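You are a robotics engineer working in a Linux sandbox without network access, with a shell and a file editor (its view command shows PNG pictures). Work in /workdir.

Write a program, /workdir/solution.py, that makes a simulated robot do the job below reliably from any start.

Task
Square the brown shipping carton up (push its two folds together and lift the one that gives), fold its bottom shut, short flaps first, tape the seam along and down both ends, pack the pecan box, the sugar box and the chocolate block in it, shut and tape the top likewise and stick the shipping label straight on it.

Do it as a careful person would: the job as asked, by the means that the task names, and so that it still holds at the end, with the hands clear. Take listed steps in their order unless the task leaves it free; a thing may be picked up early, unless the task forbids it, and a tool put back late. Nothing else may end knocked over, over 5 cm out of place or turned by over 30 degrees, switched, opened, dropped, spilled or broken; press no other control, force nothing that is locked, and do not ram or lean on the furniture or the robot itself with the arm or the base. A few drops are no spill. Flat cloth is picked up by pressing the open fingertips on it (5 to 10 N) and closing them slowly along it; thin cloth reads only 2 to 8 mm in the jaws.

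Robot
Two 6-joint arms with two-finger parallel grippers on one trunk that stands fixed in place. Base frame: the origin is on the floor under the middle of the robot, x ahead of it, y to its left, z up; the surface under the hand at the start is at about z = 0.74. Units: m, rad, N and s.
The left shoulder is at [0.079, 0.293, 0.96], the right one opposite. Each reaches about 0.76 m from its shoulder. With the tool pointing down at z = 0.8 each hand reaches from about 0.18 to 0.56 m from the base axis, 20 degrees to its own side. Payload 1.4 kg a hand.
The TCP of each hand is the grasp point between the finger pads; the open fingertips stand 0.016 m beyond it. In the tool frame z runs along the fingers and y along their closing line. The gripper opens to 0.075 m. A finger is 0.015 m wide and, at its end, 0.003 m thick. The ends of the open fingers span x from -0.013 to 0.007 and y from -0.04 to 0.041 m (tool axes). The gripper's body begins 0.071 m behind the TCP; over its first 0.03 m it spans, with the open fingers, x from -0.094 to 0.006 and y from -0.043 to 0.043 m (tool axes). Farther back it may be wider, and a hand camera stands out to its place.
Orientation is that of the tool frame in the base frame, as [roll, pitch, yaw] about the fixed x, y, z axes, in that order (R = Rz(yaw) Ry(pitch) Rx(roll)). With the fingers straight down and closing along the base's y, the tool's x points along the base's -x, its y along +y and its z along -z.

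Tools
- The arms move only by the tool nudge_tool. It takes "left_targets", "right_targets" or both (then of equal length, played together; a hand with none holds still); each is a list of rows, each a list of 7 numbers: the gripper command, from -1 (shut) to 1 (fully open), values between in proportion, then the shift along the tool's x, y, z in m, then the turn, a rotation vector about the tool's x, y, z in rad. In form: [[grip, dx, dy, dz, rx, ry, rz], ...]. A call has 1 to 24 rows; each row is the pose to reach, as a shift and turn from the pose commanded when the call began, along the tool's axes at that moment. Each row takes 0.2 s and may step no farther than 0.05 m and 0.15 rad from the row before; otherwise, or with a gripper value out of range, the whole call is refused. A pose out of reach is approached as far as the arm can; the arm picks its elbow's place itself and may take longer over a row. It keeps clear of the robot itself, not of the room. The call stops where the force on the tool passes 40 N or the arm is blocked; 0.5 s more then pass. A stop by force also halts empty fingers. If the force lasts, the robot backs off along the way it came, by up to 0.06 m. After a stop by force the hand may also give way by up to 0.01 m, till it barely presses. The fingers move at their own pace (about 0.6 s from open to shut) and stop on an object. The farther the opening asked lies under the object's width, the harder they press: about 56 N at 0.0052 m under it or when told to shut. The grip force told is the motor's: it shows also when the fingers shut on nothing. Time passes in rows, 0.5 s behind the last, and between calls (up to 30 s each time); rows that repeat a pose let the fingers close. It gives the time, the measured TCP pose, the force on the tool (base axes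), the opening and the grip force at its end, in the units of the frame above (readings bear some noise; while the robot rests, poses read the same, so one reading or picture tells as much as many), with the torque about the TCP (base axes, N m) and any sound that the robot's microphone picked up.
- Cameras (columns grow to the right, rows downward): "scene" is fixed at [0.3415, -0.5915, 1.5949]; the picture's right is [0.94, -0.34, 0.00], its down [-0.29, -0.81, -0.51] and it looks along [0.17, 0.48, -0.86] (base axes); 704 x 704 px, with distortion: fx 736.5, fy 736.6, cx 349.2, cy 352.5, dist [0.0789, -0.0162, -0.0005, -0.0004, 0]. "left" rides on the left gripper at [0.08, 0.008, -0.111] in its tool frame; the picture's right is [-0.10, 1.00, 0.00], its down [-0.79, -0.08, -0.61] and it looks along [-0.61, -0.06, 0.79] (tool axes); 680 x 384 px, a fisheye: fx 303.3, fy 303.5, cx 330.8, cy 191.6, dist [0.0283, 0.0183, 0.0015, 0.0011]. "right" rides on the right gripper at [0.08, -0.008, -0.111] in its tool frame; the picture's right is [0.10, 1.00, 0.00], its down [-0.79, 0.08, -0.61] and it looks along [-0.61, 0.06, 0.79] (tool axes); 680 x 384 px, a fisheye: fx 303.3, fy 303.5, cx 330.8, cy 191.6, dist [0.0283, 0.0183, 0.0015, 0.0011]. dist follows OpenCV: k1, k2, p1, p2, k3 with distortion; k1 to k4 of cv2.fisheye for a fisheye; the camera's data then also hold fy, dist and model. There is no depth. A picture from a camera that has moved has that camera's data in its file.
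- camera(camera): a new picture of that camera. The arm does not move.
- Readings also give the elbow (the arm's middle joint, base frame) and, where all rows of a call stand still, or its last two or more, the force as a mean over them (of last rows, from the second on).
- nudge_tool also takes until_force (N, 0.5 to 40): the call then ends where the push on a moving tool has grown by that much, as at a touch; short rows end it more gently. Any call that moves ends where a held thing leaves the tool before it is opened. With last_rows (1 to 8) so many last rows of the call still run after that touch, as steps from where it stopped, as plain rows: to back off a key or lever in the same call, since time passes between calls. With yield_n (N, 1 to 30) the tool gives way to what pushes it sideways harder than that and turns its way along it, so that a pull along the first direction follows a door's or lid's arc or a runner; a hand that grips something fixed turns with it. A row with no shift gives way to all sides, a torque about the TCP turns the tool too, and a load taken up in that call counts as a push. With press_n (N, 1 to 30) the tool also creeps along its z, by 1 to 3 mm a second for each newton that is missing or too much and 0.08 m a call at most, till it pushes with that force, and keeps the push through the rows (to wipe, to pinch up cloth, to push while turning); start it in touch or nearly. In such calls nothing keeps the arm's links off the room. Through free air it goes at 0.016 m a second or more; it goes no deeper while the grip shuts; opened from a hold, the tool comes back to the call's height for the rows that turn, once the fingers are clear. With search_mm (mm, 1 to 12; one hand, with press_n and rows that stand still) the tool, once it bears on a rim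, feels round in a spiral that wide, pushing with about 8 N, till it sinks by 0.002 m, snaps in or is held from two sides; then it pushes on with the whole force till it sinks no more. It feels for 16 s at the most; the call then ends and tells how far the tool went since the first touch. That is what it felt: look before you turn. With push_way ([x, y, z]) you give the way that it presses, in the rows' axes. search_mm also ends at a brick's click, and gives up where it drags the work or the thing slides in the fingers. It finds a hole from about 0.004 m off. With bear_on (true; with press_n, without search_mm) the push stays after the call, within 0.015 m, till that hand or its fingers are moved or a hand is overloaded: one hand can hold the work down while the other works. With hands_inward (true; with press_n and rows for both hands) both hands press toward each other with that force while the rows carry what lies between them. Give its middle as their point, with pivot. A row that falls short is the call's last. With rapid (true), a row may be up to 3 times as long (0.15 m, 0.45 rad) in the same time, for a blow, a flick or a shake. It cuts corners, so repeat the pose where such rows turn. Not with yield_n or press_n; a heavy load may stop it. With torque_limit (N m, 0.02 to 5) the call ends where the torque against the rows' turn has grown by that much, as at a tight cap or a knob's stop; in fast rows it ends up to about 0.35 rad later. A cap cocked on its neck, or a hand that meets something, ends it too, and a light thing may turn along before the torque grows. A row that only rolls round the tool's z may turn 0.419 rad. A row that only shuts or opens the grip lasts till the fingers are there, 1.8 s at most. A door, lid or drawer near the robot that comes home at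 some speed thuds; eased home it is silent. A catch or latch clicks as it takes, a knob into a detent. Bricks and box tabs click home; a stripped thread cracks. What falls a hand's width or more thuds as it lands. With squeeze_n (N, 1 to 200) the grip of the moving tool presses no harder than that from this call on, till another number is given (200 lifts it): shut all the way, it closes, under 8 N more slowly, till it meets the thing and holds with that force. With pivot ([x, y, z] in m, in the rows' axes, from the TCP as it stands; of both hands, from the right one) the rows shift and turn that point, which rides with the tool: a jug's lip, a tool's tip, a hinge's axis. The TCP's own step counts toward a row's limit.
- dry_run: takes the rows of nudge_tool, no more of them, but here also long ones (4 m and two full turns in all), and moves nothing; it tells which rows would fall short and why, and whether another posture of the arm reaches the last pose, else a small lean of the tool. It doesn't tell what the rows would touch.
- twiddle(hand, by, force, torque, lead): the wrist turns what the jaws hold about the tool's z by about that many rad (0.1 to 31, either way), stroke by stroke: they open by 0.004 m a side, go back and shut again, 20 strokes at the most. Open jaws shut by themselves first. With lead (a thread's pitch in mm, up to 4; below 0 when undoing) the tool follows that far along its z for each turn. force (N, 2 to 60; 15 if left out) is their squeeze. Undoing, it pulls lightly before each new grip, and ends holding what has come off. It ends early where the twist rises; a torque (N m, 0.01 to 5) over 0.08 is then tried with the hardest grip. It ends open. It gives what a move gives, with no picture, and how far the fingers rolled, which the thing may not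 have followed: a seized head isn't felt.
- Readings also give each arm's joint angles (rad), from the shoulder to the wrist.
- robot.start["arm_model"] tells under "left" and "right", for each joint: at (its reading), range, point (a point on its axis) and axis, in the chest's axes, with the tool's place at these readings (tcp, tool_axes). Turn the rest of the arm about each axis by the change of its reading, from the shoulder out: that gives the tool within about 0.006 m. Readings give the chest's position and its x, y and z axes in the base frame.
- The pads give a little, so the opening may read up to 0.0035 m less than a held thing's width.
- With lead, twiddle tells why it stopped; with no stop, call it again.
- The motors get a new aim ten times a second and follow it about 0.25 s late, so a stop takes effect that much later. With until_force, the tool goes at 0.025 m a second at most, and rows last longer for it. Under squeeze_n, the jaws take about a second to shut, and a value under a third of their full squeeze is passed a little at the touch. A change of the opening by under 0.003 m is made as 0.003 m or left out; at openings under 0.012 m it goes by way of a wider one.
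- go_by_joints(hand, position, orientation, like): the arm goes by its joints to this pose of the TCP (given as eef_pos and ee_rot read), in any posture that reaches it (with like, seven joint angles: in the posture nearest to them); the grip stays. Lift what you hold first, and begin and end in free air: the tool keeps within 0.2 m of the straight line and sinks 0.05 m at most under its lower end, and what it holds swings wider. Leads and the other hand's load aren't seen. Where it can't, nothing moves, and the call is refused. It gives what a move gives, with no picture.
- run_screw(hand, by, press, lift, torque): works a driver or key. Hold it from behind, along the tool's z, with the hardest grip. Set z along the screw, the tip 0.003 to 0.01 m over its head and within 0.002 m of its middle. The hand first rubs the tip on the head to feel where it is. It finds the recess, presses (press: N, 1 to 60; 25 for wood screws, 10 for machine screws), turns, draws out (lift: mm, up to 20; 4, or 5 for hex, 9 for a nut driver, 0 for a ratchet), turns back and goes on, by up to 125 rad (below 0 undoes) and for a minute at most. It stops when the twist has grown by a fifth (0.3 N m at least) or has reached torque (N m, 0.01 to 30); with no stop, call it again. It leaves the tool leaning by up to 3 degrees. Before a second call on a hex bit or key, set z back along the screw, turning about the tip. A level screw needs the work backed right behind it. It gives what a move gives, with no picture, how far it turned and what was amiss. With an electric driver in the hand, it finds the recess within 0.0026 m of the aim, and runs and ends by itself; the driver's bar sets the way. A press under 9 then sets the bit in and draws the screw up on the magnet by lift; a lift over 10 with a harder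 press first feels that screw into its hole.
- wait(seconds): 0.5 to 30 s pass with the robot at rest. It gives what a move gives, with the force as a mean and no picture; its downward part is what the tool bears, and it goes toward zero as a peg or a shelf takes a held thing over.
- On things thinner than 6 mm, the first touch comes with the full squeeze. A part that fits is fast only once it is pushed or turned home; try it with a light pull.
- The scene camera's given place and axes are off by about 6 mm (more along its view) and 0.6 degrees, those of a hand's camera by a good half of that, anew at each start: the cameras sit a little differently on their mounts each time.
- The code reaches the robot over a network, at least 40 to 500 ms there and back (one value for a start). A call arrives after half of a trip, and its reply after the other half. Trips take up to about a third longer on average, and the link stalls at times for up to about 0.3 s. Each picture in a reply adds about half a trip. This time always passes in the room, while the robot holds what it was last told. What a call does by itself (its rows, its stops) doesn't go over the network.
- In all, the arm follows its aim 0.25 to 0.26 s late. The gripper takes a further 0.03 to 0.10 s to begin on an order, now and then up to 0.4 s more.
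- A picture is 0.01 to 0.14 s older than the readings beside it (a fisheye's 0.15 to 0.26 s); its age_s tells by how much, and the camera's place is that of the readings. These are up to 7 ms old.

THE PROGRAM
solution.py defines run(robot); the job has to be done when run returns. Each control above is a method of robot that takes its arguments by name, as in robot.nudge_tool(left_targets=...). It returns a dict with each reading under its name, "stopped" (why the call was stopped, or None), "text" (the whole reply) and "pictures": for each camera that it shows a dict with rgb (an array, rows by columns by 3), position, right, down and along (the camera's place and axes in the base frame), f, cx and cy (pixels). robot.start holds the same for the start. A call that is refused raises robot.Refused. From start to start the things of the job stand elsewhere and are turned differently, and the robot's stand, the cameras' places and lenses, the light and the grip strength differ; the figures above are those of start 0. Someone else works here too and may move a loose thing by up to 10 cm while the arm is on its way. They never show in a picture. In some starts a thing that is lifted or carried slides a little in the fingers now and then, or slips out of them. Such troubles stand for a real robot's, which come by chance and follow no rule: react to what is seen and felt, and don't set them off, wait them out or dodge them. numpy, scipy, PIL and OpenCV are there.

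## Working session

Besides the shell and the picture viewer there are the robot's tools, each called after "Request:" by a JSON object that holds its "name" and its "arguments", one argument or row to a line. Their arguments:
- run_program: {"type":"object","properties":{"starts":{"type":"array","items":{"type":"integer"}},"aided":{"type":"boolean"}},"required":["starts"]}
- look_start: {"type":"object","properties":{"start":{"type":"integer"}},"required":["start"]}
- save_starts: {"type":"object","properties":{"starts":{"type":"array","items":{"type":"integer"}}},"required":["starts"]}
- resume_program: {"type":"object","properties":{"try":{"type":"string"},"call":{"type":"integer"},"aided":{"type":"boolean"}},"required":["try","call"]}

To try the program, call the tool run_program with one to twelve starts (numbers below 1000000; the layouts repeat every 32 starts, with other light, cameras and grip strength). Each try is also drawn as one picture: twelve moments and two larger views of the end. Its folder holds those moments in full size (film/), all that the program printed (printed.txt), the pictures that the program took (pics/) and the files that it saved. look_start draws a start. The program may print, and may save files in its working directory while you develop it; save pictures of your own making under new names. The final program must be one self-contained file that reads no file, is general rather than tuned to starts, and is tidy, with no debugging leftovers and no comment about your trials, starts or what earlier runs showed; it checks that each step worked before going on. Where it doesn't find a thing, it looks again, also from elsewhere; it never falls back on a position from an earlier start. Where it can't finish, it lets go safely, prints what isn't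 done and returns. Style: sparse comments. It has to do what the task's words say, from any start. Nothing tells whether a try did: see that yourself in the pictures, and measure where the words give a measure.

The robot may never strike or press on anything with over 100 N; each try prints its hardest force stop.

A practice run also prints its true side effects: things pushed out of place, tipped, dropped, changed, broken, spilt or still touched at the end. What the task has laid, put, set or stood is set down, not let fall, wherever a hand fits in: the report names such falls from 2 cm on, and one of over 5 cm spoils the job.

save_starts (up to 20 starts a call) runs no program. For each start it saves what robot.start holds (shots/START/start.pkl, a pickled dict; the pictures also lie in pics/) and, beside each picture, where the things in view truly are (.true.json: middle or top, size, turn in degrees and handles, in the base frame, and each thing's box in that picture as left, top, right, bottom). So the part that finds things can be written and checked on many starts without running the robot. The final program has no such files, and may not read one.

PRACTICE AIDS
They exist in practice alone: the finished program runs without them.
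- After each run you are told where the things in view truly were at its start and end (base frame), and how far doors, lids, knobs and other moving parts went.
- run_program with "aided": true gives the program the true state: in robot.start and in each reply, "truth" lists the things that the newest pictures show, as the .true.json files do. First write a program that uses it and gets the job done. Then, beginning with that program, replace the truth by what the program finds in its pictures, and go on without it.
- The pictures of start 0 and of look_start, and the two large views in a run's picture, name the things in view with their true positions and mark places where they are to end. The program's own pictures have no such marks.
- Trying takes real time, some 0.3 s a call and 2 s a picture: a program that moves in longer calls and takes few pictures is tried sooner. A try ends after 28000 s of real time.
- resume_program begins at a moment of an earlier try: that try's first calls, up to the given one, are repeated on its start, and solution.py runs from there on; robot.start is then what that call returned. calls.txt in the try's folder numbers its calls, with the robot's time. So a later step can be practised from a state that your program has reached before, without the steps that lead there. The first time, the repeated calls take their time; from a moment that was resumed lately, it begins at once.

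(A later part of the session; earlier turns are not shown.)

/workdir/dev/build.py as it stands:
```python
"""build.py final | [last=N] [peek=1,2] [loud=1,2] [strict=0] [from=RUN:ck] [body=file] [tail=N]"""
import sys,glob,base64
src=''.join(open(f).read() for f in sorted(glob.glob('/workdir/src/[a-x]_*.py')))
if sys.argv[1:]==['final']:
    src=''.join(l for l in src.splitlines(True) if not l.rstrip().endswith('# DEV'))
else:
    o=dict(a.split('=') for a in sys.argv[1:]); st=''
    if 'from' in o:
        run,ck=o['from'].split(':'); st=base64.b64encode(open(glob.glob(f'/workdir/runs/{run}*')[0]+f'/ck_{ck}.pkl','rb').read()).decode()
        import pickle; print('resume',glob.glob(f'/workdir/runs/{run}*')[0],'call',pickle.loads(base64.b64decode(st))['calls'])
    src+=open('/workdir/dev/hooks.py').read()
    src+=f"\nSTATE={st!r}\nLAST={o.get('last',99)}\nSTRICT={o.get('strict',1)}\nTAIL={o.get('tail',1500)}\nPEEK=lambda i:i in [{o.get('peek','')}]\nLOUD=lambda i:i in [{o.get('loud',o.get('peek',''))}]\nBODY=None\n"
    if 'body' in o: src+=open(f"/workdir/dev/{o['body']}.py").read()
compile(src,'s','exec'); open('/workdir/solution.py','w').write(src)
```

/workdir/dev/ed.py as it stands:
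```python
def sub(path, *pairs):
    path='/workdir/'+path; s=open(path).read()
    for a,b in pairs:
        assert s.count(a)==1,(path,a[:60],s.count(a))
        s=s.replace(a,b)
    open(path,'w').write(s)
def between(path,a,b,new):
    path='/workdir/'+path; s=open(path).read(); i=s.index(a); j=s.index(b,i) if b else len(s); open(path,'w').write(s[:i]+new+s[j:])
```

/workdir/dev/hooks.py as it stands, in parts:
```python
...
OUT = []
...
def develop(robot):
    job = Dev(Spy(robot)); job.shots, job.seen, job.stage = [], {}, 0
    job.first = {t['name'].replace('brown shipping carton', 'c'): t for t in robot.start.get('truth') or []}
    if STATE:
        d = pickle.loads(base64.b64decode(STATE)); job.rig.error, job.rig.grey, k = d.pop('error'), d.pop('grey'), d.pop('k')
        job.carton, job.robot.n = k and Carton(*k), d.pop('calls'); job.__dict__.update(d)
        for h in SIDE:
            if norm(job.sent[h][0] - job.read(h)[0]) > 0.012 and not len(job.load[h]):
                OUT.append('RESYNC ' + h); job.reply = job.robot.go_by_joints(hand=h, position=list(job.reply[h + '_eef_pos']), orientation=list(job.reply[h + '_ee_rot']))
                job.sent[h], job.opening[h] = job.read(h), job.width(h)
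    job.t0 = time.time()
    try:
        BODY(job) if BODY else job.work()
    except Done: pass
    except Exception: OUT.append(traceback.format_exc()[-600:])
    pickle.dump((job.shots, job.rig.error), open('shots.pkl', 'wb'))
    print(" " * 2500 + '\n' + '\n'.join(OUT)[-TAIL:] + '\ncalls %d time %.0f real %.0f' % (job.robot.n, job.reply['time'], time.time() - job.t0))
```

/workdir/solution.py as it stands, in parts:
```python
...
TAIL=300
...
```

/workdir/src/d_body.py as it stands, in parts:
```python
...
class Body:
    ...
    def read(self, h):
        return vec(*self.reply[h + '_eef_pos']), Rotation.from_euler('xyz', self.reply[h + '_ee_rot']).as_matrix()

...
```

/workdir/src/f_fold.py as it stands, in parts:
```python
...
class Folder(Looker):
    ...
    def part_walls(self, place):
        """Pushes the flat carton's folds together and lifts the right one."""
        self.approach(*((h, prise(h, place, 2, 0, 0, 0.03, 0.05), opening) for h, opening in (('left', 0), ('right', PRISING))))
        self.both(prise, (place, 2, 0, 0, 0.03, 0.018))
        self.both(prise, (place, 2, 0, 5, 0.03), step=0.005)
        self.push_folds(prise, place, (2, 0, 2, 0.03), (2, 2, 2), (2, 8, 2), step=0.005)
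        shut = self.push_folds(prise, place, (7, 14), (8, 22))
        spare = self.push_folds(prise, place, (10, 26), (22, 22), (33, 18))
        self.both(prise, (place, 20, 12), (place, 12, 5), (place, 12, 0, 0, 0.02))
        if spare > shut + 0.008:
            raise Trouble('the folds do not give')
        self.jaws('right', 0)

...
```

Request:
{"name": "run_program", "arguments": {
  "starts": [2,3,9,10],
  "aided": true
}}

```text
start 2: the program ran to its end; ended at 56 s after 39 calls; force stops 0; side effects: none; picture: runs/089_start2/film.png
truly, at the start (base frame, m): pecan box middle [0.379, 0.396, 0.762], turned -109.0 degrees; brown shipping carton inside top [0.367, 0.157, 0.823], turned -125.0 degrees; sugar box middle [0.312, -0.25, 0.762], turned -111.0 degrees; chocolate block middle [0.273, 0.351, 0.753], turned 81.0 degrees; shipping label middle [0.478, 0.347, 0.815], turned -87.0 degrees; label feeder middle [0.504, 0.349, 0.777], turned -87.0 degrees; brown shipping carton left bottom flap middle [0.349, 0.206, 0.748], turned to 0.0 degrees (shut 90.0, open 0.0); brown shipping carton front bottom flap middle [0.328, 0.183, 0.742], turned to 0.0 degrees (shut 90.0, open 0.0); brown shipping carton left wall middle [0.425, 0.153, 0.748], turned to 2.0 degrees (shut 90.0, open 0.0); red tape gun middle [0.555, -0.271, 0.769], turned 12.0 degrees; brown shipping carton right top flap middle [0.376, -0.08, 0.745], turned to -0.0 degrees (shut 90.0, open 0.0); brown shipping carton back top flap middle [0.396, -0.058, 0.751], turned to 0.0 degrees (shut 90.0, open 0.0); brown shipping carton left top flap middle [0.501, 0.101, 0.748], turned to 0.0 degrees (shut 90.0, open 0.0); brown shipping carton right wall middle [0.299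, -0.028, 0.745], turned to 2.0 degrees (shut 90.0, open 0.0); brown shipping carton back bottom flap middle [0.237, 0.052, 0.751], turned to 0.0 degrees (shut 90.0, open 0.0); brown shipping carton front top flap middle [0.487, 0.074, 0.742], turned to 0.0 degrees (shut 90.0, open 0.0)
truly, at the end (base frame, m): brown shipping carton middle [0.408, 0.128, 0.742], turned -125.0 degrees; pecan box middle [0.379, 0.396, 0.762], turned -109.0 degrees; brown shipping carton inside top [0.367, 0.157, 0.823], turned -125.0 degrees; sugar box middle [0.312, -0.25, 0.762], turned -111.0 degrees; chocolate block middle [0.273, 0.351, 0.753], turned 81.0 degrees; shipping label middle [0.478, 0.347, 0.815], turned -87.0 degrees; brown shipping carton left bottom flap middle [0.349, 0.206, 0.748], turned to 0.0 degrees (shut 90.0, open 0.0); brown shipping carton front bottom flap middle [0.328, 0.183, 0.742], turned to 0.0 degrees (shut 90.0, open 0.0); brown shipping carton left wall middle [0.425, 0.153, 0.748], turned to 2.0 degrees (shut 90.0, open 0.0); label feeder middle [0.504, 0.349, 0.777], turned -87.0 degrees; brown shipping carton right top flap middle [0.376, -0.08, 0.745], turned to -0.0 degrees (shut 90.0, open 0.0); brown shipping carton back top flap middle [0.396, -0.058, 0.751], turned to 0.0 degrees (shut 90.0, open 0.0); red tape gun middle [0.555, -0.271, 0.769], turned 12.0 degrees; brown shipping carton left top flap middle [0.501, 0.101, 0.748], turned to 0.0 degrees (shut 90.0, open 0.0); brown shipping carton back bottom flap middle [0.237, 0.052, 0.751], turned to 0.0 degrees (shut 90.0, open 0.0); brown shipping carton right wall middle [0.299, -0.028, 0.745], turned to 2.0 degrees (shut 90.0, open 0.0)
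truly, parts that move: brown shipping carton left bottom flap turns from 90 (shut) to 0 (open) degrees: 0 at the start, 0 to 0 on the way, 0 at the end; brown shipping carton front bottom flap turns from 90 (shut) to 0 (open) degrees: 0 at the start, 0 to 0 on the way, 0 at the end; brown shipping carton left wall turns from 90 (shut) to 0 (open) degrees: 2 at the start, 2 to 2 on the way, 2 at the end; brown shipping carton right top flap turns from 90 (shut) to 0 (open) degrees: -0 at the start, -0 to -0 on the way, -0 at the end; brown shipping carton back top flap turns from 90 (shut) to 0 (open) degrees: 0 at the start, 0 to 0 on the way, 0 at the end; brown shipping carton left top flap turns from 90 (shut) to 0 (open) degrees: 0 at the start, 0 to 0 on the way, 0 at the end; brown shipping carton right wall turns from 90 (shut) to 0 (open) degrees: 2 at the start, 2 to 2 on the way, 2 at the end; brown shipping carton back bottom flap turns from 90 (shut) to 0 (open) degrees: 0 at the start, 0 to 0 on the way, 0 at the end
                                                                                                                                                                                                                                                                                                                                                                                                                                                                                                                                                                                                                                                                                                                                                                                                                                                                                                                                                                                                                                                                                                                                                                                                                                                                                                                                                                                                         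                                                                                                                                                                                                                                                                                                                                                                                                                                                                                                                                                                                                                                                                                                                                                                                                                                                   
ion.py", line 2122, in develop
    BODY(job) if BODY else job.work()
    ~~~~^^^^^
  File "solution.py", line 2138, in BODY
    r = int(abs(job.first['c back wall']['centre'][0]) * 1e4) % 5; configs = configs[r:] + configs[:r]; R = []
                ~~~~~~~~~^^^^^^^^^^^^^^^
KeyError: 'c back wall'

calls 39 time 56 real 119

start 3: the program ran to its end; ended at 628 s after 380 calls; force stops 0; side effects: none; picture: runs/089_start3/film.png
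truly, at the start (base frame, m): brown shipping carton middle [0.493, 0.048, 0.742], turned -87.0 degrees; pecan box middle [0.471, 0.261, 0.762], turned -88.0 degrees; brown shipping carton inside top [0.443, 0.045, 0.823], turned -87.0 degrees; sugar box middle [0.371, -0.305, 0.762], turned 99.0 degrees; chocolate block middle [0.356, 0.277, 0.753], turned 84.0 degrees; shipping label middle [0.606, 0.274, 0.815], turned -68.0 degrees; brown shipping carton left bottom flap middle [0.399, 0.073, 0.748], turned to 0.0 degrees (shut 90.0, open 0.0); brown shipping carton back bottom flap middle [0.406, -0.117, 0.751], turned to 0.0 degrees (shut 90.0, open 0.0); brown shipping carton front bottom flap middle [0.396, 0.043, 0.742], turned to 0.0 degrees (shut 90.0, open 0.0); brown shipping carton right bottom flap middle [0.411, -0.147, 0.745], turned to -0.0 degrees (shut 90.0, open 0.0); brown shipping carton left wall middle [0.491, 0.078, 0.748], turned to 2.0 degrees (shut 90.0, open 0.0); brown shipping carton back wall middle [0.502, -0.111, 0.751], turned to 178.0 degrees (shut 90.0, open 0.0); brown shipping carton right wall middle [0.504, -0.142, 0.745], turned to 2.0 degrees (shut 90.0, open 0.0); brown shipping carton left top flap middle [0.583, 0.084, 0.748], turned to 0.0 degrees (shut 90.0, open 0.0); label feeder middle [0.63, 0.283, 0.777], turned -68.0 degrees; brown shipping carton front top flap middle [0.589, 0.054, 0.742], turned to 0.0 degrees (shut 90.0, open 0.0)
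truly, at the end (base frame, m): brown shipping carton middle [0.402, 0.084, 0.742], turned -82.0 degrees; pecan box middle [0.471, 0.272, 0.762], turned -82.0 degrees; brown shipping carton inside top [0.353, 0.076, 0.823], turned -82.0 degrees; sugar box middle [0.371, -0.305, 0.762], turned 99.0 degrees; chocolate block middle [0.356, 0.277, 0.753], turned 84.0 degrees; shipping label middle [0.606, 0.274, 0.815], turned -68.0 degrees; brown shipping carton left wall middle [0.398, 0.113, 0.748], turned to 2.0 degrees (shut 90.0, open 0.0); brown shipping carton right wall middle [0.43, -0.105, 0.745], turned to 2.0 degrees (shut 90.0, open 0.0); brown shipping carton left bottom flap middle [0.306, 0.1, 0.748], turned to 0.1 degrees (shut 90.0, open 0.0); brown shipping carton left top flap middle [0.489, 0.127, 0.748], turned to 0.1 degrees (shut 90.0, open 0.0); brown shipping carton back wall middle [0.425, -0.075, 0.751], turned to 178.0 degrees (shut 90.0, open 0.0); brown shipping carton right top flap middle [0.521, -0.091, 0.745], turned to 0.1 degrees (shut 90.0, open 0.0); brown shipping carton front bottom flap middle [0.307, 0.07, 0.742], turned to 0.1 degrees (shut 90.0, open 0.0); brown shipping carton right bottom flap middle [0.338, -0.118, 0.745], turned to 0.0 degrees (shut 90.0, open 0.0); brown shipping carton front top flap middle [0.498, 0.097, 0.742], turned to 0.1 degrees (shut 90.0, open 0.0); brown shipping carton back top flap middle [0.521, -0.061, 0.751], turned to 0.1 degrees (shut 90.0, open 0.0)
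truly, parts that move: brown shipping carton left bottom flap turns from 90 (shut) to 0 (open) degrees: 0 at the start, 0 to 0.1 on the way, 0.1 at the end; brown shipping carton back bottom flap turns from 90 (shut) to 0 (open) degrees: 0 at the start, 0 to 0.1 on the way, 0.1 at the end; brown shipping carton front bottom flap turns from 90 (shut) to 0 (open) degrees: 0 at the start, 0 to 0.1 on the way, 0.1 at the end; brown shipping carton right bottom flap turns from 90 (shut) to 0 (open) degrees: -0 at the start, -0 to -0 on the way, 0 at the end; brown shipping carton left wall turns from 90 (shut) to 0 (open) degrees: 2 at the start, 2 to 7.6 on the way, 2 at the end; brown shipping carton back wall turns from 90 (shut) to 0 (open) degrees: 178 at the start, 172.4 to 178 on the way, 178 at the end; brown shipping carton right wall turns from 90 (shut) to 0 (open) degrees: 2 at the start, 2 to 7.6 on the way, 2 at the end; brown shipping carton left top flap turns from 90 (shut) to 0 (open) degrees: 0 at the start, 0 to 0.1 on the way, 0.1 at the end
                                                                                                                                                                                                                                                                                                                                                                                                                                                                                                                                                                                                                                                                                                                                                                                                                                                                                                                                                                                                                                                                                                                                                                                                                                                                                                                                                                             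                                                                                                                                                                                                                                                                                                                                                                                                                                                                                                                                                                                                                                                                                                                                                                                                                                                                                                                                                                                                                                                            
2/5:18(7,1) 1/5:22(6,2) 3.5/3:18(7,0) 0/8:22(6,4) 2/3:18(6,1) 2/5:22(6,2) 1/5:22(6,3) 3.5/3:18(6,0) 0/8:22(-8,8) 2/3:18(6,2)
calls 380 time 627 real 1069

start 9: the program ran to its end; ended at 654 s after 344 calls; force stops 0; side effects: none; picture: runs/089_start9/film.png
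truly, at the start (base frame, m): brown shipping carton middle [0.425, 0.0, 0.742], turned -90.0 degrees; pecan box middle [0.367, 0.239, 0.762], turned -77.0 degrees; brown shipping carton inside top [0.375, 0.0, 0.823], turned -90.0 degrees; sugar box middle [0.315, -0.35, 0.762], turned -92.0 degrees; chocolate block middle [0.267, 0.226, 0.753], turned 104.0 degrees; shipping label middle [0.518, 0.21, 0.815], turned -90.0 degrees; brown shipping carton front bottom flap middle [0.329, 0.0, 0.742], turned to 0.0 degrees (shut 90.0, open 0.0); brown shipping carton left bottom flap middle [0.333, 0.03, 0.748], turned to 0.0 degrees (shut 90.0, open 0.0); brown shipping carton back bottom flap middle [0.329, -0.16, 0.751], turned to 0.0 degrees (shut 90.0, open 0.0); brown shipping carton left wall middle [0.425, 0.03, 0.748], turned to 2.0 degrees (shut 90.0, open 0.0); brown shipping carton back wall middle [0.425, -0.16, 0.751], turned to 178.0 degrees (shut 90.0, open 0.0); brown shipping carton left top flap middle [0.517, 0.03, 0.748], turned to 0.0 degrees (shut 90.0, open 0.0); brown shipping carton front top flap middle [0.521, 0.0, 0.742], turned to 0.0 degrees (shut 90.0, open 0.0); brown shipping carton back top flap middle [0.521, -0.16, 0.751], turned to 0.0 degrees (shut 90.0, open 0.0); label feeder middle [0.544, 0.21, 0.777], turned -90.0 degrees
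truly, at the end (base frame, m): brown shipping carton middle [0.387, 0.021, 0.742], turned -72.0 degrees; pecan box middle [0.367, 0.239, 0.762], turned -77.0 degrees; brown shipping carton inside top [0.34, 0.005, 0.823], turned -72.0 degrees; sugar box middle [0.315, -0.35, 0.762], turned -92.0 degrees; chocolate block middle [0.267, 0.226, 0.753], turned 104.0 degrees; shipping label middle [0.518, 0.21, 0.815], turned -90.0 degrees; brown shipping carton left wall middle [0.377, 0.049, 0.748], turned to 2.0 degrees (shut 90.0, open 0.0); brown shipping carton left bottom flap middle [0.289, 0.02, 0.748], turned to 0.1 degrees (shut 90.0, open 0.0); brown shipping carton right wall middle [0.446, -0.16, 0.745], turned to 2.0 degrees (shut 90.0, open 0.0); brown shipping carton left top flap middle [0.465, 0.078, 0.748], turned to 0.1 degrees (shut 90.0, open 0.0); red tape gun middle [0.489, -0.416, 0.769], turned 10.0 degrees; brown shipping carton front bottom flap middle [0.295, -0.009, 0.742], turned to 0.1 degrees (shut 90.0, open 0.0); brown shipping carton back wall middle [0.436, -0.131, 0.751], turned to 178.0 degrees (shut 90.0, open 0.0); brown shipping carton right top flap middle [0.534, -0.131, 0.745], turned to 0.0 degrees (shut 90.0, open 0.0); brown shipping carton right bottom flap middle [0.358, -0.189, 0.745], turned to -0.0 degrees (shut 90.0, open 0.0); brown shipping carton front top flap middle [0.478, 0.051, 0.742], turned to 0.1 degrees (shut 90.0, open 0.0)
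truly, parts that move: brown shipping carton front bottom flap turns from 90 (shut) to 0 (open) degrees: 0 at the start, 0 to 0.1 on the way, 0.1 at the end; brown shipping carton left bottom flap turns from 90 (shut) to 0 (open) degrees: 0 at the start, 0 to 0.1 on the way, 0.1 at the end; brown shipping carton back bottom flap turns from 90 (shut) to 0 (open) degrees: 0 at the start, 0 to 0.1 on the way, 0.1 at the end; brown shipping carton left wall turns from 90 (shut) to 0 (open) degrees: 2 at the start, 2 to 8.7 on the way, 2 at the end; brown shipping carton back wall turns from 90 (shut) to 0 (open) degrees: 178 at the start, 171.3 to 178 on the way, 178 at the end; brown shipping carton left top flap turns from 90 (shut) to 0 (open) degrees: 0 at the start, 0 to 0.1 on the way, 0.1 at the end; brown shipping carton front top flap turns from 90 (shut) to 0 (open) degrees: 0 at the start, 0 to 0.1 on the way, 0.1 at the end; brown shipping carton back top flap turns from 90 (shut) to 0 (open) degrees: 0 at the start, 0 to 0.1 on the way, 0.1 at the end
                                                                                                                                                                                                                                                                                                                                                                                                                                                                                                                                                                                                                                                                                                                                                                                                                                                                                                                                                                                                                                                                                                                                                                                                                                                                                                                                                                          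                                                                                                                                                                                                                                                                                                                                                                                                                                                                                                                                                                                                                                                                                                                                                                                                                                                                                                                                                                                                                                                            
2/5:18(8,3) 1/5:18(8,2) 3.5/3:18(8,1) 0/8:18(-6,10) 2/3:18(8,2) 2/5:18(8,3) 1/5:18(-7,8) 3.5/3:18(9,1) 0/8:18(-7,9) 2/3:18(8,2)
calls 344 time 654 real 1089

start 10: the program ran to its end; ended at 517 s after 354 calls; force stops 0; side effects: none; picture: runs/089_start10/film.png
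truly, at the start (base frame, m): brown shipping carton middle [0.402, 0.057, 0.742], turned -82.0 degrees; pecan box middle [0.449, 0.386, 0.762], turned -100.0 degrees; brown shipping carton inside top [0.353, 0.049, 0.823], turned -82.0 degrees; sugar box middle [0.401, -0.325, 0.762], turned -86.0 degrees; chocolate block middle [0.408, 0.248, 0.753], turned 94.0 degrees; shipping label middle [0.607, 0.24, 0.815], turned -110.0 degrees; brown shipping carton back bottom flap middle [0.33, -0.116, 0.751], turned to 0.0 degrees (shut 90.0, open 0.0); brown shipping carton front bottom flap middle [0.306, 0.043, 0.742], turned to 0.0 degrees (shut 90.0, open 0.0); brown shipping carton left bottom flap middle [0.306, 0.073, 0.748], turned to 0.0 degrees (shut 90.0, open 0.0); brown shipping carton right bottom flap middle [0.338, -0.145, 0.745], turned to -0.0 degrees (shut 90.0, open 0.0); brown shipping carton back wall middle [0.425, -0.102, 0.751], turned to 178.0 degrees (shut 90.0, open 0.0); brown shipping carton left wall middle [0.397, 0.086, 0.748], turned to 2.0 degrees (shut 90.0, open 0.0); brown shipping carton right wall middle [0.429, -0.132, 0.745], turned to 2.0 degrees (shut 90.0, open 0.0); brown shipping carton left top flap middle [0.489, 0.1, 0.748], turned to 0.0 degrees (shut 90.0, open 0.0); brown shipping carton back top flap middle [0.52, -0.088, 0.751], turned to 0.0 degrees (shut 90.0, open 0.0); brown shipping carton front top flap middle [0.497, 0.071, 0.742], turned to 0.0 degrees (shut 90.0, open 0.0)
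truly, at the end (base frame, m): brown shipping carton middle [0.415, 0.056, 0.742], turned -83.0 degrees; pecan box middle [0.449, 0.386, 0.762], turned -100.0 degrees; brown shipping carton inside top [0.366, 0.05, 0.823], turned -83.0 degrees; sugar box middle [0.401, -0.325, 0.762], turned -86.0 degrees; chocolate block middle [0.408, 0.248, 0.753], turned 94.0 degrees; shipping label middle [0.607, 0.24, 0.815], turned -110.0 degrees; brown shipping carton left wall middle [0.411, 0.086, 0.748], turned to 2.0 degrees (shut 90.0, open 0.0); brown shipping carton right wall middle [0.439, -0.133, 0.745], turned to 2.0 degrees (shut 90.0, open 0.0); brown shipping carton left bottom flap middle [0.32, 0.074, 0.748], turned to 0.1 degrees (shut 90.0, open 0.0); brown shipping carton left top flap middle [0.503, 0.098, 0.748], turned to 0.1 degrees (shut 90.0, open 0.0); brown shipping carton back wall middle [0.436, -0.103, 0.751], turned to 178.0 degrees (shut 90.0, open 0.0); brown shipping carton right top flap middle [0.531, -0.121, 0.745], turned to 0.0 degrees (shut 90.0, open 0.0); brown shipping carton front bottom flap middle [0.32, 0.044, 0.742], turned to 0.1 degrees (shut 90.0, open 0.0); brown shipping carton right bottom flap middle [0.348, -0.144, 0.745], turned to 0.0 degrees (shut 90.0, open 0.0); brown shipping carton front top flap middle [0.511, 0.068, 0.742], turned to 0.1 degrees (shut 90.0, open 0.0); brown shipping carton back top flap middle [0.531, -0.09, 0.751], turned to 0.1 degrees (shut 90.0, open 0.0)
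truly, parts that move: brown shipping carton back bottom flap turns from 90 (shut) to 0 (open) degrees: 0 at the start, 0 to 0.1 on the way, 0.1 at the end; brown shipping carton front bottom flap turns from 90 (shut) to 0 (open) degrees: 0 at the start, 0 to 0.1 on the way, 0.1 at the end; brown shipping carton left bottom flap turns from 90 (shut) to 0 (open) degrees: 0 at the start, 0 to 0.1 on the way, 0.1 at the end; brown shipping carton right bottom flap turns from 90 (shut) to 0 (open) degrees: -0 at the start, -0 to -0 on the way, 0 at the end; brown shipping carton back wall turns from 90 (shut) to 0 (open) degrees: 178 at the start, 172.3 to 178 on the way, 178 at the end; brown shipping carton left wall turns from 90 (shut) to 0 (open) degrees: 2 at the start, 2 to 7.7 on the way, 2 at the end; brown shipping carton right wall turns from 90 (shut) to 0 (open) degrees: 2 at the start, 2 to 7.7 on the way, 2 at the end; brown shipping carton left top flap turns from 90 (shut) to 0 (open) degrees: 0 at the start, 0 to 0.1 on the way, 0.1 at the end
                                                                                                                                                                                                                                                                                                                                                                                                                                                                                                                                                                                                                                                                                                                                                                                                                                                                                                                                                                                                                                                                                                                                                                                                                                                                                                                                                                             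                                                                                                                                                                                                                                                                                                                                                                                                                                                                                                                                                                                                                                                                                                                                                                                                                                                                                                                                                                                                                                                         
2/5:18(5,1) 1/5:27(-10,7) 3.5/3:18(5,1) 0/8:22(-9,8) 2/3:22(5,2) 2/5:18(5,2) 1/5:18(5,2) 3.5/3:18(4,1) 0/8:22(-10,9) 2/3:18(5,1)
calls 354 time 517 real 944
```

```bash
cd /workdir; cat > /tmp/e.py <<'EOF'
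exec(open('/workdir/dev/ed.py').read())
sub('src/f_fold.py',("(2, 0, 2, 0.03), (2, 2, 2), (2, 8, 2), step=0.005)","(2, 0, 3, 0.03), (2, 2, 3), (2, 8, 3), step=0.003)"),
("(10, 26), (22, 22), (33, 18))","(9, 27), (12, 27), (22, 22), (33, 18))"))
sub('dev/hooks.py',("print(\" \" * 2500 + '\\n'","print(\"\\t\" * 0 + \" \" * (2100 - min(TAIL, len('\\n'.join(OUT)))) + '\\n'"))
EOF
python /tmp/e.py; python dev/build.py peek=1,6,7,8 loud=99 strict=0 tail=450; python dev/sim.py 0 4 last=1
```

```text
0 calls 40 rows 264 pics 15 4s 
4 calls 40 rows 252 pics 15 10s [1]part_walls l chocolate block -10; [1]part_walls r tape gun -2; [1]push_folds l chocolate block -10; [1]square l chocolate block -5
```

Request:
{"name": "run_program", "arguments": {
  "starts": [0,1,2,3,8,9,10,11],
  "aided": true
}}

```text
start 0: the program ran to its end; ended at 231 s after 179 calls; force stops 0; side effects: none; picture: runs/090_start0/film.png
truly, at the start (base frame, m): brown shipping carton middle [0.506, -0.044, 0.742], turned -66.0 degrees; pecan box middle [0.476, 0.215, 0.762], turned -82.0 degrees; brown shipping carton inside top [0.461, -0.064, 0.823], turned -66.0 degrees; sugar box middle [0.34, -0.37, 0.762], turned -104.0 degrees; chocolate block middle [0.361, 0.226, 0.753], turned -29.0 degrees; shipping label middle [0.593, 0.241, 0.815], turned -57.0 degrees; brown shipping carton left bottom flap middle [0.41, -0.054, 0.748], turned to 0.0 degrees (shut 90.0, open 0.0); brown shipping carton front bottom flap middle [0.418, -0.083, 0.742], turned to 0.0 degrees (shut 90.0, open 0.0); brown shipping carton back bottom flap middle [0.483, -0.229, 0.751], turned to 0.0 degrees (shut 90.0, open 0.0); brown shipping carton left wall middle [0.494, -0.016, 0.748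], turned to 2.0 degrees (shut 90.0, open 0.0); brown shipping carton right bottom flap middle [0.499, -0.255, 0.745], turned to -0.0 degrees (shut 90.0, open 0.0); label feeder middle [0.615, 0.255, 0.777], turned -57.0 degrees; brown shipping carton back wall middle [0.571, -0.19, 0.751], turned to 178.0 degrees (shut 90.0, open 0.0); brown shipping carton left top flap middle [0.579, 0.021, 0.748], turned to 0.0 degrees (shut 90.0, open 0.0); brown shipping carton right wall middle [0.584, -0.217, 0.745], turned to 2.0 degrees (shut 90.0, open 0.0); brown shipping carton front top flap middle [0.594, -0.004, 0.742], turned to 0.0 degrees (shut 90.0, open 0.0)
truly, at the end (base frame, m): brown shipping carton middle [0.414, 0.006, 0.742], turned -78.0 degrees; pecan box middle [0.476, 0.215, 0.762], turned -82.0 degrees; brown shipping carton inside top [0.365, -0.004, 0.823], turned -78.0 degrees; sugar box middle [0.34, -0.37, 0.762], turned -104.0 degrees; chocolate block middle [0.361, 0.226, 0.753], turned -29.0 degrees; shipping label middle [0.593, 0.241, 0.815], turned -57.0 degrees; brown shipping carton left bottom flap middle [0.317, 0.018, 0.758], turned to 0.0 degrees (shut 90.0, open 0.0); brown shipping carton front bottom flap middle [0.319, -0.014, 0.742], turned to 0.1 degrees (shut 90.0, open 0.0); brown shipping carton left wall middle [0.407, 0.036, 0.758], turned to 8.8 degrees (shut 90.0, open 0.0); brown shipping carton back bottom flap middle [0.351, -0.168, 0.77], turned to 0.0 degrees (shut 90.0, open 0.0); brown shipping carton right bottom flap middle [0.361, -0.198, 0.754], turned to -0.0 degrees (shut 90.0, open 0.0); brown shipping carton back wall middle [0.445, -0.149, 0.77], turned to 171.2 degrees (shut 90.0, open 0.0); brown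 shipping carton left top flap middle [0.498, 0.055, 0.758], turned to 0.0 degrees (shut 90.0, open 0.0); brown shipping carton right wall middle [0.452, -0.18, 0.754], turned to 8.8 degrees (shut 90.0, open 0.0); brown shipping carton front top flap middle [0.508, 0.025, 0.742], turned to 0.1 degrees (shut 90.0, open 0.0); brown shipping carton back top flap middle [0.54, -0.13, 0.77], turned to 0.0 degrees (shut 90.0, open 0.0)
truly, parts that move: brown shipping carton left bottom flap turns from 90 (shut) to 0 (open) degrees: 0 at the start, 0 to 0 on the way, 0 at the end; brown shipping carton front bottom flap turns from 90 (shut) to 0 (open) degrees: 0 at the start, 0 to 0.1 on the way, 0.1 at the end; brown shipping carton back bottom flap turns from 90 (shut) to 0 (open) degrees: 0 at the start, 0 to 0 on the way, 0 at the end; brown shipping carton left wall turns from 90 (shut) to 0 (open) degrees: 2 at the start, 2 to 35.6 on the way, 8.8 at the end; brown shipping carton right bottom flap turns from 90 (shut) to 0 (open) degrees: -0 at the start, -0 to -0 on the way, -0 at the end; brown shipping carton back wall turns from 90 (shut) to 0 (open) degrees: 178 at the start, 144.4 to 178 on the way, 171.2 at the end; brown shipping carton left top flap turns from 90 (shut) to 0 (open) degrees: 0 at the start, 0 to 0 on the way, 0 at the end; brown shipping carton right wall turns from 90 (shut) to 0 (open) degrees: 2 at the start, 2 to 35.6 on the way, 8.8 at the end
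lat carton is not to be seen
#172 work:1982 square:1209 drag_flat:1164 find:924
Not done: square the carton up; stand it bottom up; fold the bottom's short flaps; shut and tape the bottom; turn the carton over; pack the pecan box; pack the sugar box; pack the chocolate block; fold the top's short flaps; shut and tape the top; stick the label on; put the tape gun back
                                                                                                                                                                                                                                                                                                                                                                                                                                                                                                                                                                                                                                                                                                                                                                                                                                                                                                                                                                                                                                                                                                                                                                                                                                                                                                                                                                                                                                                                                                                                                                                                                                                                                                                                                                                         
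[0]
[1]
FAIL handling: stopped in row 6 (left hand): the arm was blocked (hand on something outside); the commanded pose is now the measured one
FAIL square the carton up: the carton is not square
FAIL square the carton up: the flat carton is not to be seen
FAIL square the carton up: the flat carton is not to be seen
FAIL square the carton up: the flat carton is not to be seen
calls 179 time 231 real 446

start 1: the program ran to its end; ended at 293 s after 198 calls; force stops 0; side effects: none; picture: runs/090_start1/film.png
truly, at the start (base frame, m): pecan box middle [0.453, 0.21, 0.762], turned -87.0 degrees; brown shipping carton inside top [0.425, 0.0, 0.823], turned -90.0 degrees; sugar box middle [0.365, -0.35, 0.762], turned -92.0 degrees; chocolate block middle [0.348, 0.23, 0.753], turned 180.0 degrees; shipping label middle [0.568, 0.21, 0.815], turned -90.0 degrees; brown shipping carton back bottom flap middle [0.379, -0.16, 0.751], turned to 0.0 degrees (shut 90.0, open 0.0); brown shipping carton front bottom flap middle [0.379, 0.0, 0.742], turned to 0.0 degrees (shut 90.0, open 0.0); brown shipping carton right bottom flap middle [0.383, -0.19, 0.745], turned to -0.0 degrees (shut 90.0, open 0.0); brown shipping carton left bottom flap middle [0.383, 0.03, 0.748], turned to 0.0 degrees (shut 90.0, open 0.0); brown shipping carton back wall middle [0.475, -0.16, 0.751], turned to 178.0 degrees (shut 90.0, open 0.0); brown shipping carton right wall middle [0.475, -0.19, 0.745], turned to 2.0 degrees (shut 90.0, open 0.0); brown shipping carton left wall middle [0.475, 0.03, 0.748], turned to 2.0 degrees (shut 90.0, open 0.0); brown shipping carton back top flap middle [0.571, -0.16, 0.751], turned to 0.0 degrees (shut 90.0, open 0.0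); brown shipping carton front top flap middle [0.571, 0.0, 0.742], turned to 0.0 degrees (shut 90.0, open 0.0); brown shipping carton right top flap middle [0.567, -0.19, 0.745], turned to -0.0 degrees (shut 90.0, open 0.0); brown shipping carton left top flap middle [0.567, 0.03, 0.748], turned to 0.0 degrees (shut 90.0, open 0.0)
truly, at the end (base frame, m): brown shipping carton middle [0.388, 0.029, 0.742], turned -81.0 degrees; pecan box middle [0.453, 0.221, 0.762], turned -83.0 degrees; brown shipping carton inside top [0.339, 0.022, 0.823], turned -81.0 degrees; sugar box middle [0.365, -0.35, 0.762], turned -92.0 degrees; chocolate block middle [0.348, 0.23, 0.753], turned 180.0 degrees; shipping label middle [0.568, 0.21, 0.815], turned -90.0 degrees; brown shipping carton left bottom flap middle [0.292, 0.046, 0.759], turned to 0.0 degrees (shut 90.0, open 0.0); brown shipping carton left wall middle [0.383, 0.06, 0.759], turned to 9.3 degrees (shut 90.0, open 0.0); brown shipping carton front bottom flap middle [0.293, 0.015, 0.742], turned to 0.1 degrees (shut 90.0, open 0.0); brown shipping carton back bottom flap middle [0.317, -0.141, 0.771], turned to 0.0 degrees (shut 90.0, open 0.0); brown shipping carton left top flap middle [0.475, 0.075, 0.759], turned to -0.0 degrees (shut 90.0, open 0.0); brown shipping carton back wall middle [0.412, -0.127, 0.771], turned to 170.7 degrees (shut 90.0, open 0.0); brown shipping carton right bottom flap middle [0.326, -0.172, 0.755], turned to -0.0 degrees (shut 90.0, open 0.0); brown shipping carton front top flap middle [0.483, 0.044, 0.742], turned to 0.1 degrees (shut 90.0, open 0.0); brown shipping carton right wall middle [0.417, -0.158, 0.755], turned to 9.3 degrees (shut 90.0, open 0.0); label feeder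 middle [0.594, 0.21, 0.777], turned -90.0 degrees
truly, parts that move: brown shipping carton back bottom flap turns from 90 (shut) to 0 (open) degrees: 0 at the start, 0 to 0 on the way, 0 at the end; brown shipping carton front bottom flap turns from 90 (shut) to 0 (open) degrees: 0 at the start, 0 to 0.1 on the way, 0.1 at the end; brown shipping carton right bottom flap turns from 90 (shut) to 0 (open) degrees: -0 at the start, -0 to -0 on the way, -0 at the end; brown shipping carton left bottom flap turns from 90 (shut) to 0 (open) degrees: 0 at the start, 0 to 0 on the way, 0 at the end; brown shipping carton back wall turns from 90 (shut) to 0 (open) degrees: 178 at the start, 143.4 to 178 on the way, 170.7 at the end; brown shipping carton right wall turns from 90 (shut) to 0 (open) degrees: 2 at the start, 2 to 36.6 on the way, 9.3 at the end; brown shipping carton left wall turns from 90 (shut) to 0 (open) degrees: 2 at the start, 2 to 36.6 on the way, 9.3 at the end; brown shipping carton back top flap turns from 90 (shut) to 0 (open) degrees: 0 at the start, 0 to 0 on the way, 0 at the end
lat carton is not to be seen
#191 work:1982 square:1209 drag_flat:1164 find:924
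Not done: square the carton up; stand it bottom up; fold the bottom's short flaps; shut and tape the bottom; turn the carton over; pack the pecan box; pack the sugar box; pack the chocolate block; fold the top's short flaps; shut and tape the top; stick the label on; put the tape gun back
                                                                                                                                                                                                                                                                                                                                                                                                                                                                                                                                                                                                                                                                                                                                                                                                                                                                                                                                                                                                                                                                                                                                                                                                                                                                                                                                                                                                                                                                                                                                                                                                                                                                                                                                                                                         
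[0]
[1]
FAIL handling: stopped in row 5 (left hand): the arm was blocked (hand on something outside); the commanded pose is now the measured one
FAIL square the carton up: the carton is not square
FAIL square the carton up: the flat carton is not to be seen
FAIL square the carton up: the flat carton is not to be seen
FAIL square the carton up: the flat carton is not to be seen
calls 198 time 292 real 532

start 2: the program ran to its end; ended at 289 s after 209 calls; force stops 0; side effects: none; picture: runs/090_start2/film.png
truly, at the start (base frame, m): pecan box middle [0.379, 0.396, 0.762], turned -109.0 degrees; brown shipping carton inside top [0.367, 0.157, 0.823], turned -125.0 degrees; sugar box middle [0.312, -0.25, 0.762], turned -111.0 degrees; chocolate block middle [0.273, 0.351, 0.753], turned 81.0 degrees; shipping label middle [0.478, 0.347, 0.815], turned -87.0 degrees; label feeder middle [0.504, 0.349, 0.777], turned -87.0 degrees; brown shipping carton left bottom flap middle [0.349, 0.206, 0.748], turned to 0.0 degrees (shut 90.0, open 0.0); brown shipping carton front bottom flap middle [0.328, 0.183, 0.742], turned to 0.0 degrees (shut 90.0, open 0.0); brown shipping carton left wall middle [0.425, 0.153, 0.748], turned to 2.0 degrees (shut 90.0, open 0.0); red tape gun middle [0.555, -0.271, 0.769], turned 12.0 degrees; brown shipping carton right top flap middle [0.376, -0.08, 0.745], turned to -0.0 degrees (shut 90.0, open 0.0); brown shipping carton back top flap middle [0.396, -0.058, 0.751], turned to 0.0 degrees (shut 90.0, open 0.0); brown shipping carton left top flap middle [0.501, 0.101, 0.748], turned to 0.0 degrees (shut 90.0, open 0.0); brown shipping carton right wall middle [0.299, -0.028, 0.745], turned to 2.0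 degrees (shut 90.0, open 0.0); brown shipping carton back bottom flap middle [0.237, 0.052, 0.751], turned to 0.0 degrees (shut 90.0, open 0.0); brown shipping carton front top flap middle [0.487, 0.074, 0.742], turned to 0.0 degrees (shut 90.0, open 0.0)
truly, at the end (base frame, m): brown shipping carton middle [0.385, -0.023, 0.742], turned -91.0 degrees; pecan box middle [0.379, 0.396, 0.762], turned -109.0 degrees; brown shipping carton inside top [0.335, -0.022, 0.823], turned -91.0 degrees; sugar box middle [0.311, -0.254, 0.762], turned -109.0 degrees; chocolate block middle [0.273, 0.351, 0.753], turned 81.0 degrees; shipping label middle [0.478, 0.347, 0.815], turned -87.0 degrees; brown shipping carton back bottom flap middle [0.285, -0.131, 0.861], turned to 0.0 degrees (shut 90.0, open 0.0); brown shipping carton right bottom flap middle [0.288, -0.187, 0.801], turned to 0.8 degrees (shut 90.0, open 0.0); brown shipping carton back wall middle [0.382, -0.133, 0.861], turned to 133.6 degrees (shut 90.0, open 0.0); brown shipping carton left bottom flap middle [0.294, 0.035, 0.803], turned to 0.0 degrees (shut 90.0, open 0.0); brown shipping carton right wall middle [0.38, -0.19, 0.8], turned to 46.4 degrees (shut 90.0, open 0.0); brown shipping carton left wall middle [0.386, 0.033, 0.803], turned to 46.4 degrees (shut 90.0, open 0.0); brown shipping carton back top flap middle [0.478, -0.136, 0.861], turned to 0.0 degrees (shut 90.0, open 0.0); brown shipping carton right top flap middle [0.473, -0.192, 0.8], turned to 0.0 degrees (shut 90.0, open 0.0); brown shipping carton front bottom flap middle [0.288, -0.021, 0.742], turned to 0.1 degrees (shut 90.0, open 0.0); brown shipping carton left top flap middle [0.478, 0.031, 0.803], turned to 0.0 degrees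 (shut 90.0, open 0.0)
truly, parts that move: brown shipping carton left bottom flap turns from 90 (shut) to 0 (open) degrees: 0 at the start, 0 to 0 on the way, 0 at the end; brown shipping carton front bottom flap turns from 90 (shut) to 0 (open) degrees: 0 at the start, 0 to 0.1 on the way, 0.1 at the end; brown shipping carton left wall turns from 90 (shut) to 0 (open) degrees: 2 at the start, 2 to 107.4 on the way, 46.4 at the end; brown shipping carton right top flap turns from 90 (shut) to 0 (open) degrees: -0 at the start, -0 to -0 on the way, 0 at the end; brown shipping carton back top flap turns from 90 (shut) to 0 (open) degrees: 0 at the start, 0 to 0 on the way, 0 at the end; brown shipping carton left top flap turns from 90 (shut) to 0 (open) degrees: 0 at the start, 0 to 0 on the way, 0 at the end; brown shipping carton right wall turns from 90 (shut) to 0 (open) degrees: 2 at the start, 2 to 107.4 on the way, 46.4 at the end; brown shipping carton back bottom flap turns from 90 (shut) to 0 (open) degrees: 0 at the start, 0 to 0 on the way, 0 at the end
th46 
square the carton up: the carton is not square
#202 work:1982 square:1233
Not done: square the carton up; stand it bottom up; fold the bottom's short flaps; shut and tape the bottom; turn the carton over; pack the pecan box; pack the sugar box; pack the chocolate block; fold the top's short flaps; shut and tape the top; stick the label on; put the tape gun back
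                                                                                                                                                                                                                                                                                                                                                                                                                                                                                                                                                                                                                                                                                                                                                                                                                                                                                                                                                                                                                                                                                                                                                                                                                                                                                                                                                                                                                                                                                                                                                                                                                                                                                                                                                         
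[0]
[1]
FAIL handling: a fingertip has slid off its fold
FAIL square the carton up: the carton is not square
FAIL handling: a fingertip has slid off its fold
FAIL square the carton up: the carton is not square
FAIL handling: a fingertip has slid off its fold
FAIL square the carton up: the carton is not square
FAIL handling: a fingertip has slid off its fold
FAIL square the carton up: the carton is not square
calls 209 time 289 real 519

start 3: the program ran to its end; ended at 276 s after 198 calls; force stops 0; side effects: none; picture: runs/090_start3/film.png
truly, at the start (base frame, m): brown shipping carton middle [0.493, 0.048, 0.742], turned -87.0 degrees; pecan box middle [0.471, 0.261, 0.762], turned -88.0 degrees; brown shipping carton inside top [0.443, 0.045, 0.823], turned -87.0 degrees; sugar box middle [0.371, -0.305, 0.762], turned 99.0 degrees; chocolate block middle [0.356, 0.277, 0.753], turned 84.0 degrees; shipping label middle [0.606, 0.274, 0.815], turned -68.0 degrees; brown shipping carton left bottom flap middle [0.399, 0.073, 0.748], turned to 0.0 degrees (shut 90.0, open 0.0); brown shipping carton back bottom flap middle [0.406, -0.117, 0.751], turned to 0.0 degrees (shut 90.0, open 0.0); brown shipping carton front bottom flap middle [0.396, 0.043, 0.742], turned to 0.0 degrees (shut 90.0, open 0.0); brown shipping carton right bottom flap middle [0.411, -0.147, 0.745], turned to -0.0 degrees (shut 90.0, open 0.0); brown shipping carton left wall middle [0.491, 0.078, 0.748], turned to 2.0 degrees (shut 90.0, open 0.0); brown shipping carton back wall middle [0.502, -0.111, 0.751], turned to 178.0 degrees (shut 90.0, open 0.0); brown shipping carton right wall middle [0.504, -0.142, 0.745], turned to 2.0 degrees (shut 90.0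, open 0.0); brown shipping carton left top flap middle [0.583, 0.084, 0.748], turned to 0.0 degrees (shut 90.0, open 0.0); label feeder middle [0.63, 0.283, 0.777], turned -68.0 degrees; brown shipping carton front top flap middle [0.589, 0.054, 0.742], turned to 0.0 degrees (shut 90.0, open 0.0)
truly, at the end (base frame, m): brown shipping carton middle [0.43, -0.085, 0.742], turned -88.0 degrees; pecan box middle [0.471, 0.271, 0.762], turned -83.0 degrees; brown shipping carton inside top [0.38, -0.087, 0.823], turned -88.0 degrees; sugar box middle [0.367, -0.319, 0.762], turned 95.0 degrees; chocolate block middle [0.356, 0.277, 0.753], turned 84.0 degrees; shipping label middle [0.606, 0.274, 0.815], turned -68.0 degrees; brown shipping carton back bottom flap middle [0.337, -0.198, 0.862], turned to 0.0 degrees (shut 90.0, open 0.0); brown shipping carton right bottom flap middle [0.343, -0.254, 0.8], turned to 0.0 degrees (shut 90.0, open 0.0); brown shipping carton back wall middle [0.433, -0.195, 0.862], turned to 133.4 degrees (shut 90.0, open 0.0); brown shipping carton right wall middle [0.435, -0.252, 0.801], turned to 46.6 degrees (shut 90.0, open 0.0); brown shipping carton left bottom flap middle [0.336, -0.032, 0.803], turned to 0.0 degrees (shut 90.0, open 0.0); brown shipping carton back top flap middle [0.53, -0.192, 0.862], turned to 0.0 degrees (shut 90.0, open 0.0); brown shipping carton left wall middle [0.428, -0.029, 0.803], turned to 46.6 degrees (shut 90.0, open 0.0); brown shipping carton right top flap middle [0.527, -0.249, 0.8], turned to 0.0 degrees (shut 90.0, open 0.0); brown shipping carton left top flap middle [0.521, -0.026, 0.803], turned to 0.2 degrees (shut 90.0, open 0.0); brown shipping carton front bottom flap middle [0.334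, -0.088, 0.742], turned to 0.1 degrees (shut 90.0, open 0.0)
truly, parts that move: brown shipping carton left bottom flap turns from 90 (shut) to 0 (open) degrees: 0 at the start, 0 to 0 on the way, 0 at the end; brown shipping carton back bottom flap turns from 90 (shut) to 0 (open) degrees: 0 at the start, 0 to 0 on the way, 0 at the end; brown shipping carton front bottom flap turns from 90 (shut) to 0 (open) degrees: 0 at the start, 0 to 0.1 on the way, 0.1 at the end; brown shipping carton right bottom flap turns from 90 (shut) to 0 (open) degrees: -0 at the start, -0 to -0 on the way, 0 at the end; brown shipping carton left wall turns from 90 (shut) to 0 (open) degrees: 2 at the start, 2 to 108.8 on the way, 46.6 at the end; brown shipping carton back wall turns from 90 (shut) to 0 (open) degrees: 178 at the start, 71.2 to 178 on the way, 133.4 at the end; brown shipping carton right wall turns from 90 (shut) to 0 (open) degrees: 2 at the start, 2 to 108.8 on the way, 46.6 at the end; brown shipping carton left top flap turns from 90 (shut) to 0 (open) degrees: 0 at the start, 0 to 0.2 on the way, 0.2 at the end
th46 
square the carton up: the carton is not square
#191 work:1982 square:1233
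Not done: square the carton up; stand it bottom up; fold the bottom's short flaps; shut and tape the bottom; turn the carton over; pack the pecan box; pack the sugar box; pack the chocolate block; fold the top's short flaps; shut and tape the top; stick the label on; put the tape gun back
                                                                                                                                                                                                                                                                                                                                                                                                                                                                                                                                                                                                                                                                                                                                                                                                                                                                                                                                                                                                                                                                                                                                                                                                                                                                                                                                                                                                                                                                                                                                                                                                                                                                                                                                                         
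[0]
[1]
FAIL handling: a fingertip has slid off its fold
FAIL square the carton up: the carton is not square
FAIL handling: a fingertip has slid off its fold
FAIL square the carton up: the carton is not square
FAIL handling: a fingertip has slid off its fold
FAIL square the carton up: the carton is not square
FAIL handling: a fingertip has slid off its fold
FAIL square the carton up: the carton is not square
calls 198 time 276 real 496

start 8: the program ran to its end; ended at 314 s after 215 calls; force stops 0; side effects: none; picture: runs/090_start8/film.png
truly, at the start (base frame, m): brown shipping carton middle [0.495, 0.065, 0.742], turned -64.0 degrees; pecan box middle [0.423, 0.44, 0.762], turned -96.0 degrees; brown shipping carton inside top [0.45, 0.044, 0.823], turned -64.0 degrees; sugar box middle [0.407, -0.242, 0.762], turned -80.0 degrees; chocolate block middle [0.458, 0.279, 0.753], turned -103.0 degrees; shipping label middle [0.637, 0.336, 0.815], turned -81.0 degrees; brown shipping carton left bottom flap middle [0.398, 0.052, 0.748], turned to 0.0 degrees (shut 90.0, open 0.0); brown shipping carton front bottom flap middle [0.408, 0.023, 0.742], turned to 0.0 degrees (shut 90.0, open 0.0); brown shipping carton left wall middle [0.482, 0.092, 0.748], turned to 2.0 degrees (shut 90.0, open 0.0); brown shipping carton back bottom flap middle [0.477, -0.121, 0.751], turned to 0.0 degrees (shut 90.0, open 0.0); brown shipping carton right bottom flap middle [0.493, -0.146, 0.745], turned to -0.0 degrees (shut 90.0, open 0.0); brown shipping carton left top flap middle [0.565, 0.132, 0.748], turned to 0.0 degrees (shut 90.0, open 0.0); brown shipping carton front top flap middle [0.582, 0.106, 0.742], turned to 0.0 degrees (shut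 90.0, open 0.0); brown shipping carton back wall middle [0.564, -0.079, 0.751], turned to 178.0 degrees (shut 90.0, open 0.0); brown shipping carton right wall middle [0.577, -0.107, 0.745], turned to 2.0 degrees (shut 90.0, open 0.0); label feeder middle [0.662, 0.34, 0.777], turned -81.0 degrees
truly, at the end (base frame, m): brown shipping carton middle [0.441, -0.095, 0.742], turned -94.0 degrees; pecan box middle [0.423, 0.44, 0.762], turned -96.0 degrees; brown shipping carton inside top [0.392, -0.091, 0.823], turned -94.0 degrees; sugar box middle [0.371, -0.299, 0.762], turned -15.0 degrees; chocolate block middle [0.457, 0.291, 0.753], turned -99.0 degrees; shipping label middle [0.637, 0.336, 0.815], turned -81.0 degrees; brown shipping carton back bottom flap middle [0.338, -0.19, 0.869], turned to -0.3 degrees (shut 90.0, open 0.0); brown shipping carton right bottom flap middle [0.338, -0.249, 0.805], turned to 1.4 degrees (shut 90.0, open 0.0); brown shipping carton back wall middle [0.434, -0.196, 0.869], turned to 129.7 degrees (shut 90.0, open 0.0); brown shipping carton right wall middle [0.43, -0.257, 0.804], turned to 50.3 degrees (shut 90.0, open 0.0); brown shipping carton left bottom flap middle [0.353, -0.028, 0.806], turned to 0.0 degrees (shut 90.0, open 0.0); brown shipping carton back top flap middle [0.53, -0.203, 0.869], turned to 0.0 degrees (shut 90.0, open 0.0); brown shipping carton left wall middle [0.446, -0.034, 0.806], turned to 50.3 degrees (shut 90.0, open 0.0); brown shipping carton right top flap middle [0.522, -0.263, 0.805], turned to 1.3 degrees (shut 90.0, open 0.0); brown shipping carton left top flap middle [0.538, -0.041, 0.806], turned to 0.0 degrees (shut 90.0, open 0.0); brown shipping carton front bottom flap middle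 [0.345, -0.088, 0.742], turned to 0.1 degrees (shut 90.0, open 0.0)
truly, parts that move: brown shipping carton left bottom flap turns from 90 (shut) to 0 (open) degrees: 0 at the start, 0 to 0 on the way, 0 at the end; brown shipping carton front bottom flap turns from 90 (shut) to 0 (open) degrees: 0 at the start, 0 to 0.1 on the way, 0.1 at the end; brown shipping carton left wall turns from 90 (shut) to 0 (open) degrees: 2 at the start, 2 to 111 on the way, 50.3 at the end; brown shipping carton back bottom flap turns from 90 (shut) to 0 (open) degrees: 0 at the start, -0.4 to 0 on the way, -0.3 at the end; brown shipping carton right bottom flap turns from 90 (shut) to 0 (open) degrees: -0 at the start, -0 to 2.3 on the way, 1.4 at the end; brown shipping carton left top flap turns from 90 (shut) to 0 (open) degrees: 0 at the start, 0 to 0 on the way, 0 at the end; brown shipping carton front top flap turns from 90 (shut) to 0 (open) degrees: 0 at the start, 0 to 0.2 on the way, 0.2 at the end; brown shipping carton back wall turns from 90 (shut) to 0 (open) degrees: 178 at the start, 69 to 178 on the way, 129.7 at the end
th50 
square the carton up: the carton is not square
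#208 work:1982 square:1233
Not done: square the carton up; stand it bottom up; fold the bottom's short flaps; shut and tape the bottom; turn the carton over; pack the pecan box; pack the sugar box; pack the chocolate block; fold the top's short flaps; shut and tape the top; stick the label on; put the tape gun back
                                                                                                                                                                                                                                                                                                                                                                                                                                                                                                                                                                                                                                                                                                                                                                                                                                                                                                                                                                                                                                                                                                                                                                                                                                                                                                                                                                                                                                                                                                                                                                                                                                                                                                                                                         
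[0]
[1]
FAIL handling: a fingertip has slid off its fold
FAIL square the carton up: the carton is not square
FAIL handling: a fingertip has slid off its fold
FAIL square the carton up: the carton is not square
FAIL handling: a fingertip has slid off its fold
FAIL square the carton up: the carton is not square
FAIL handling: a fingertip has slid off its fold
FAIL square the carton up: the carton is not square
calls 215 time 314 real 581

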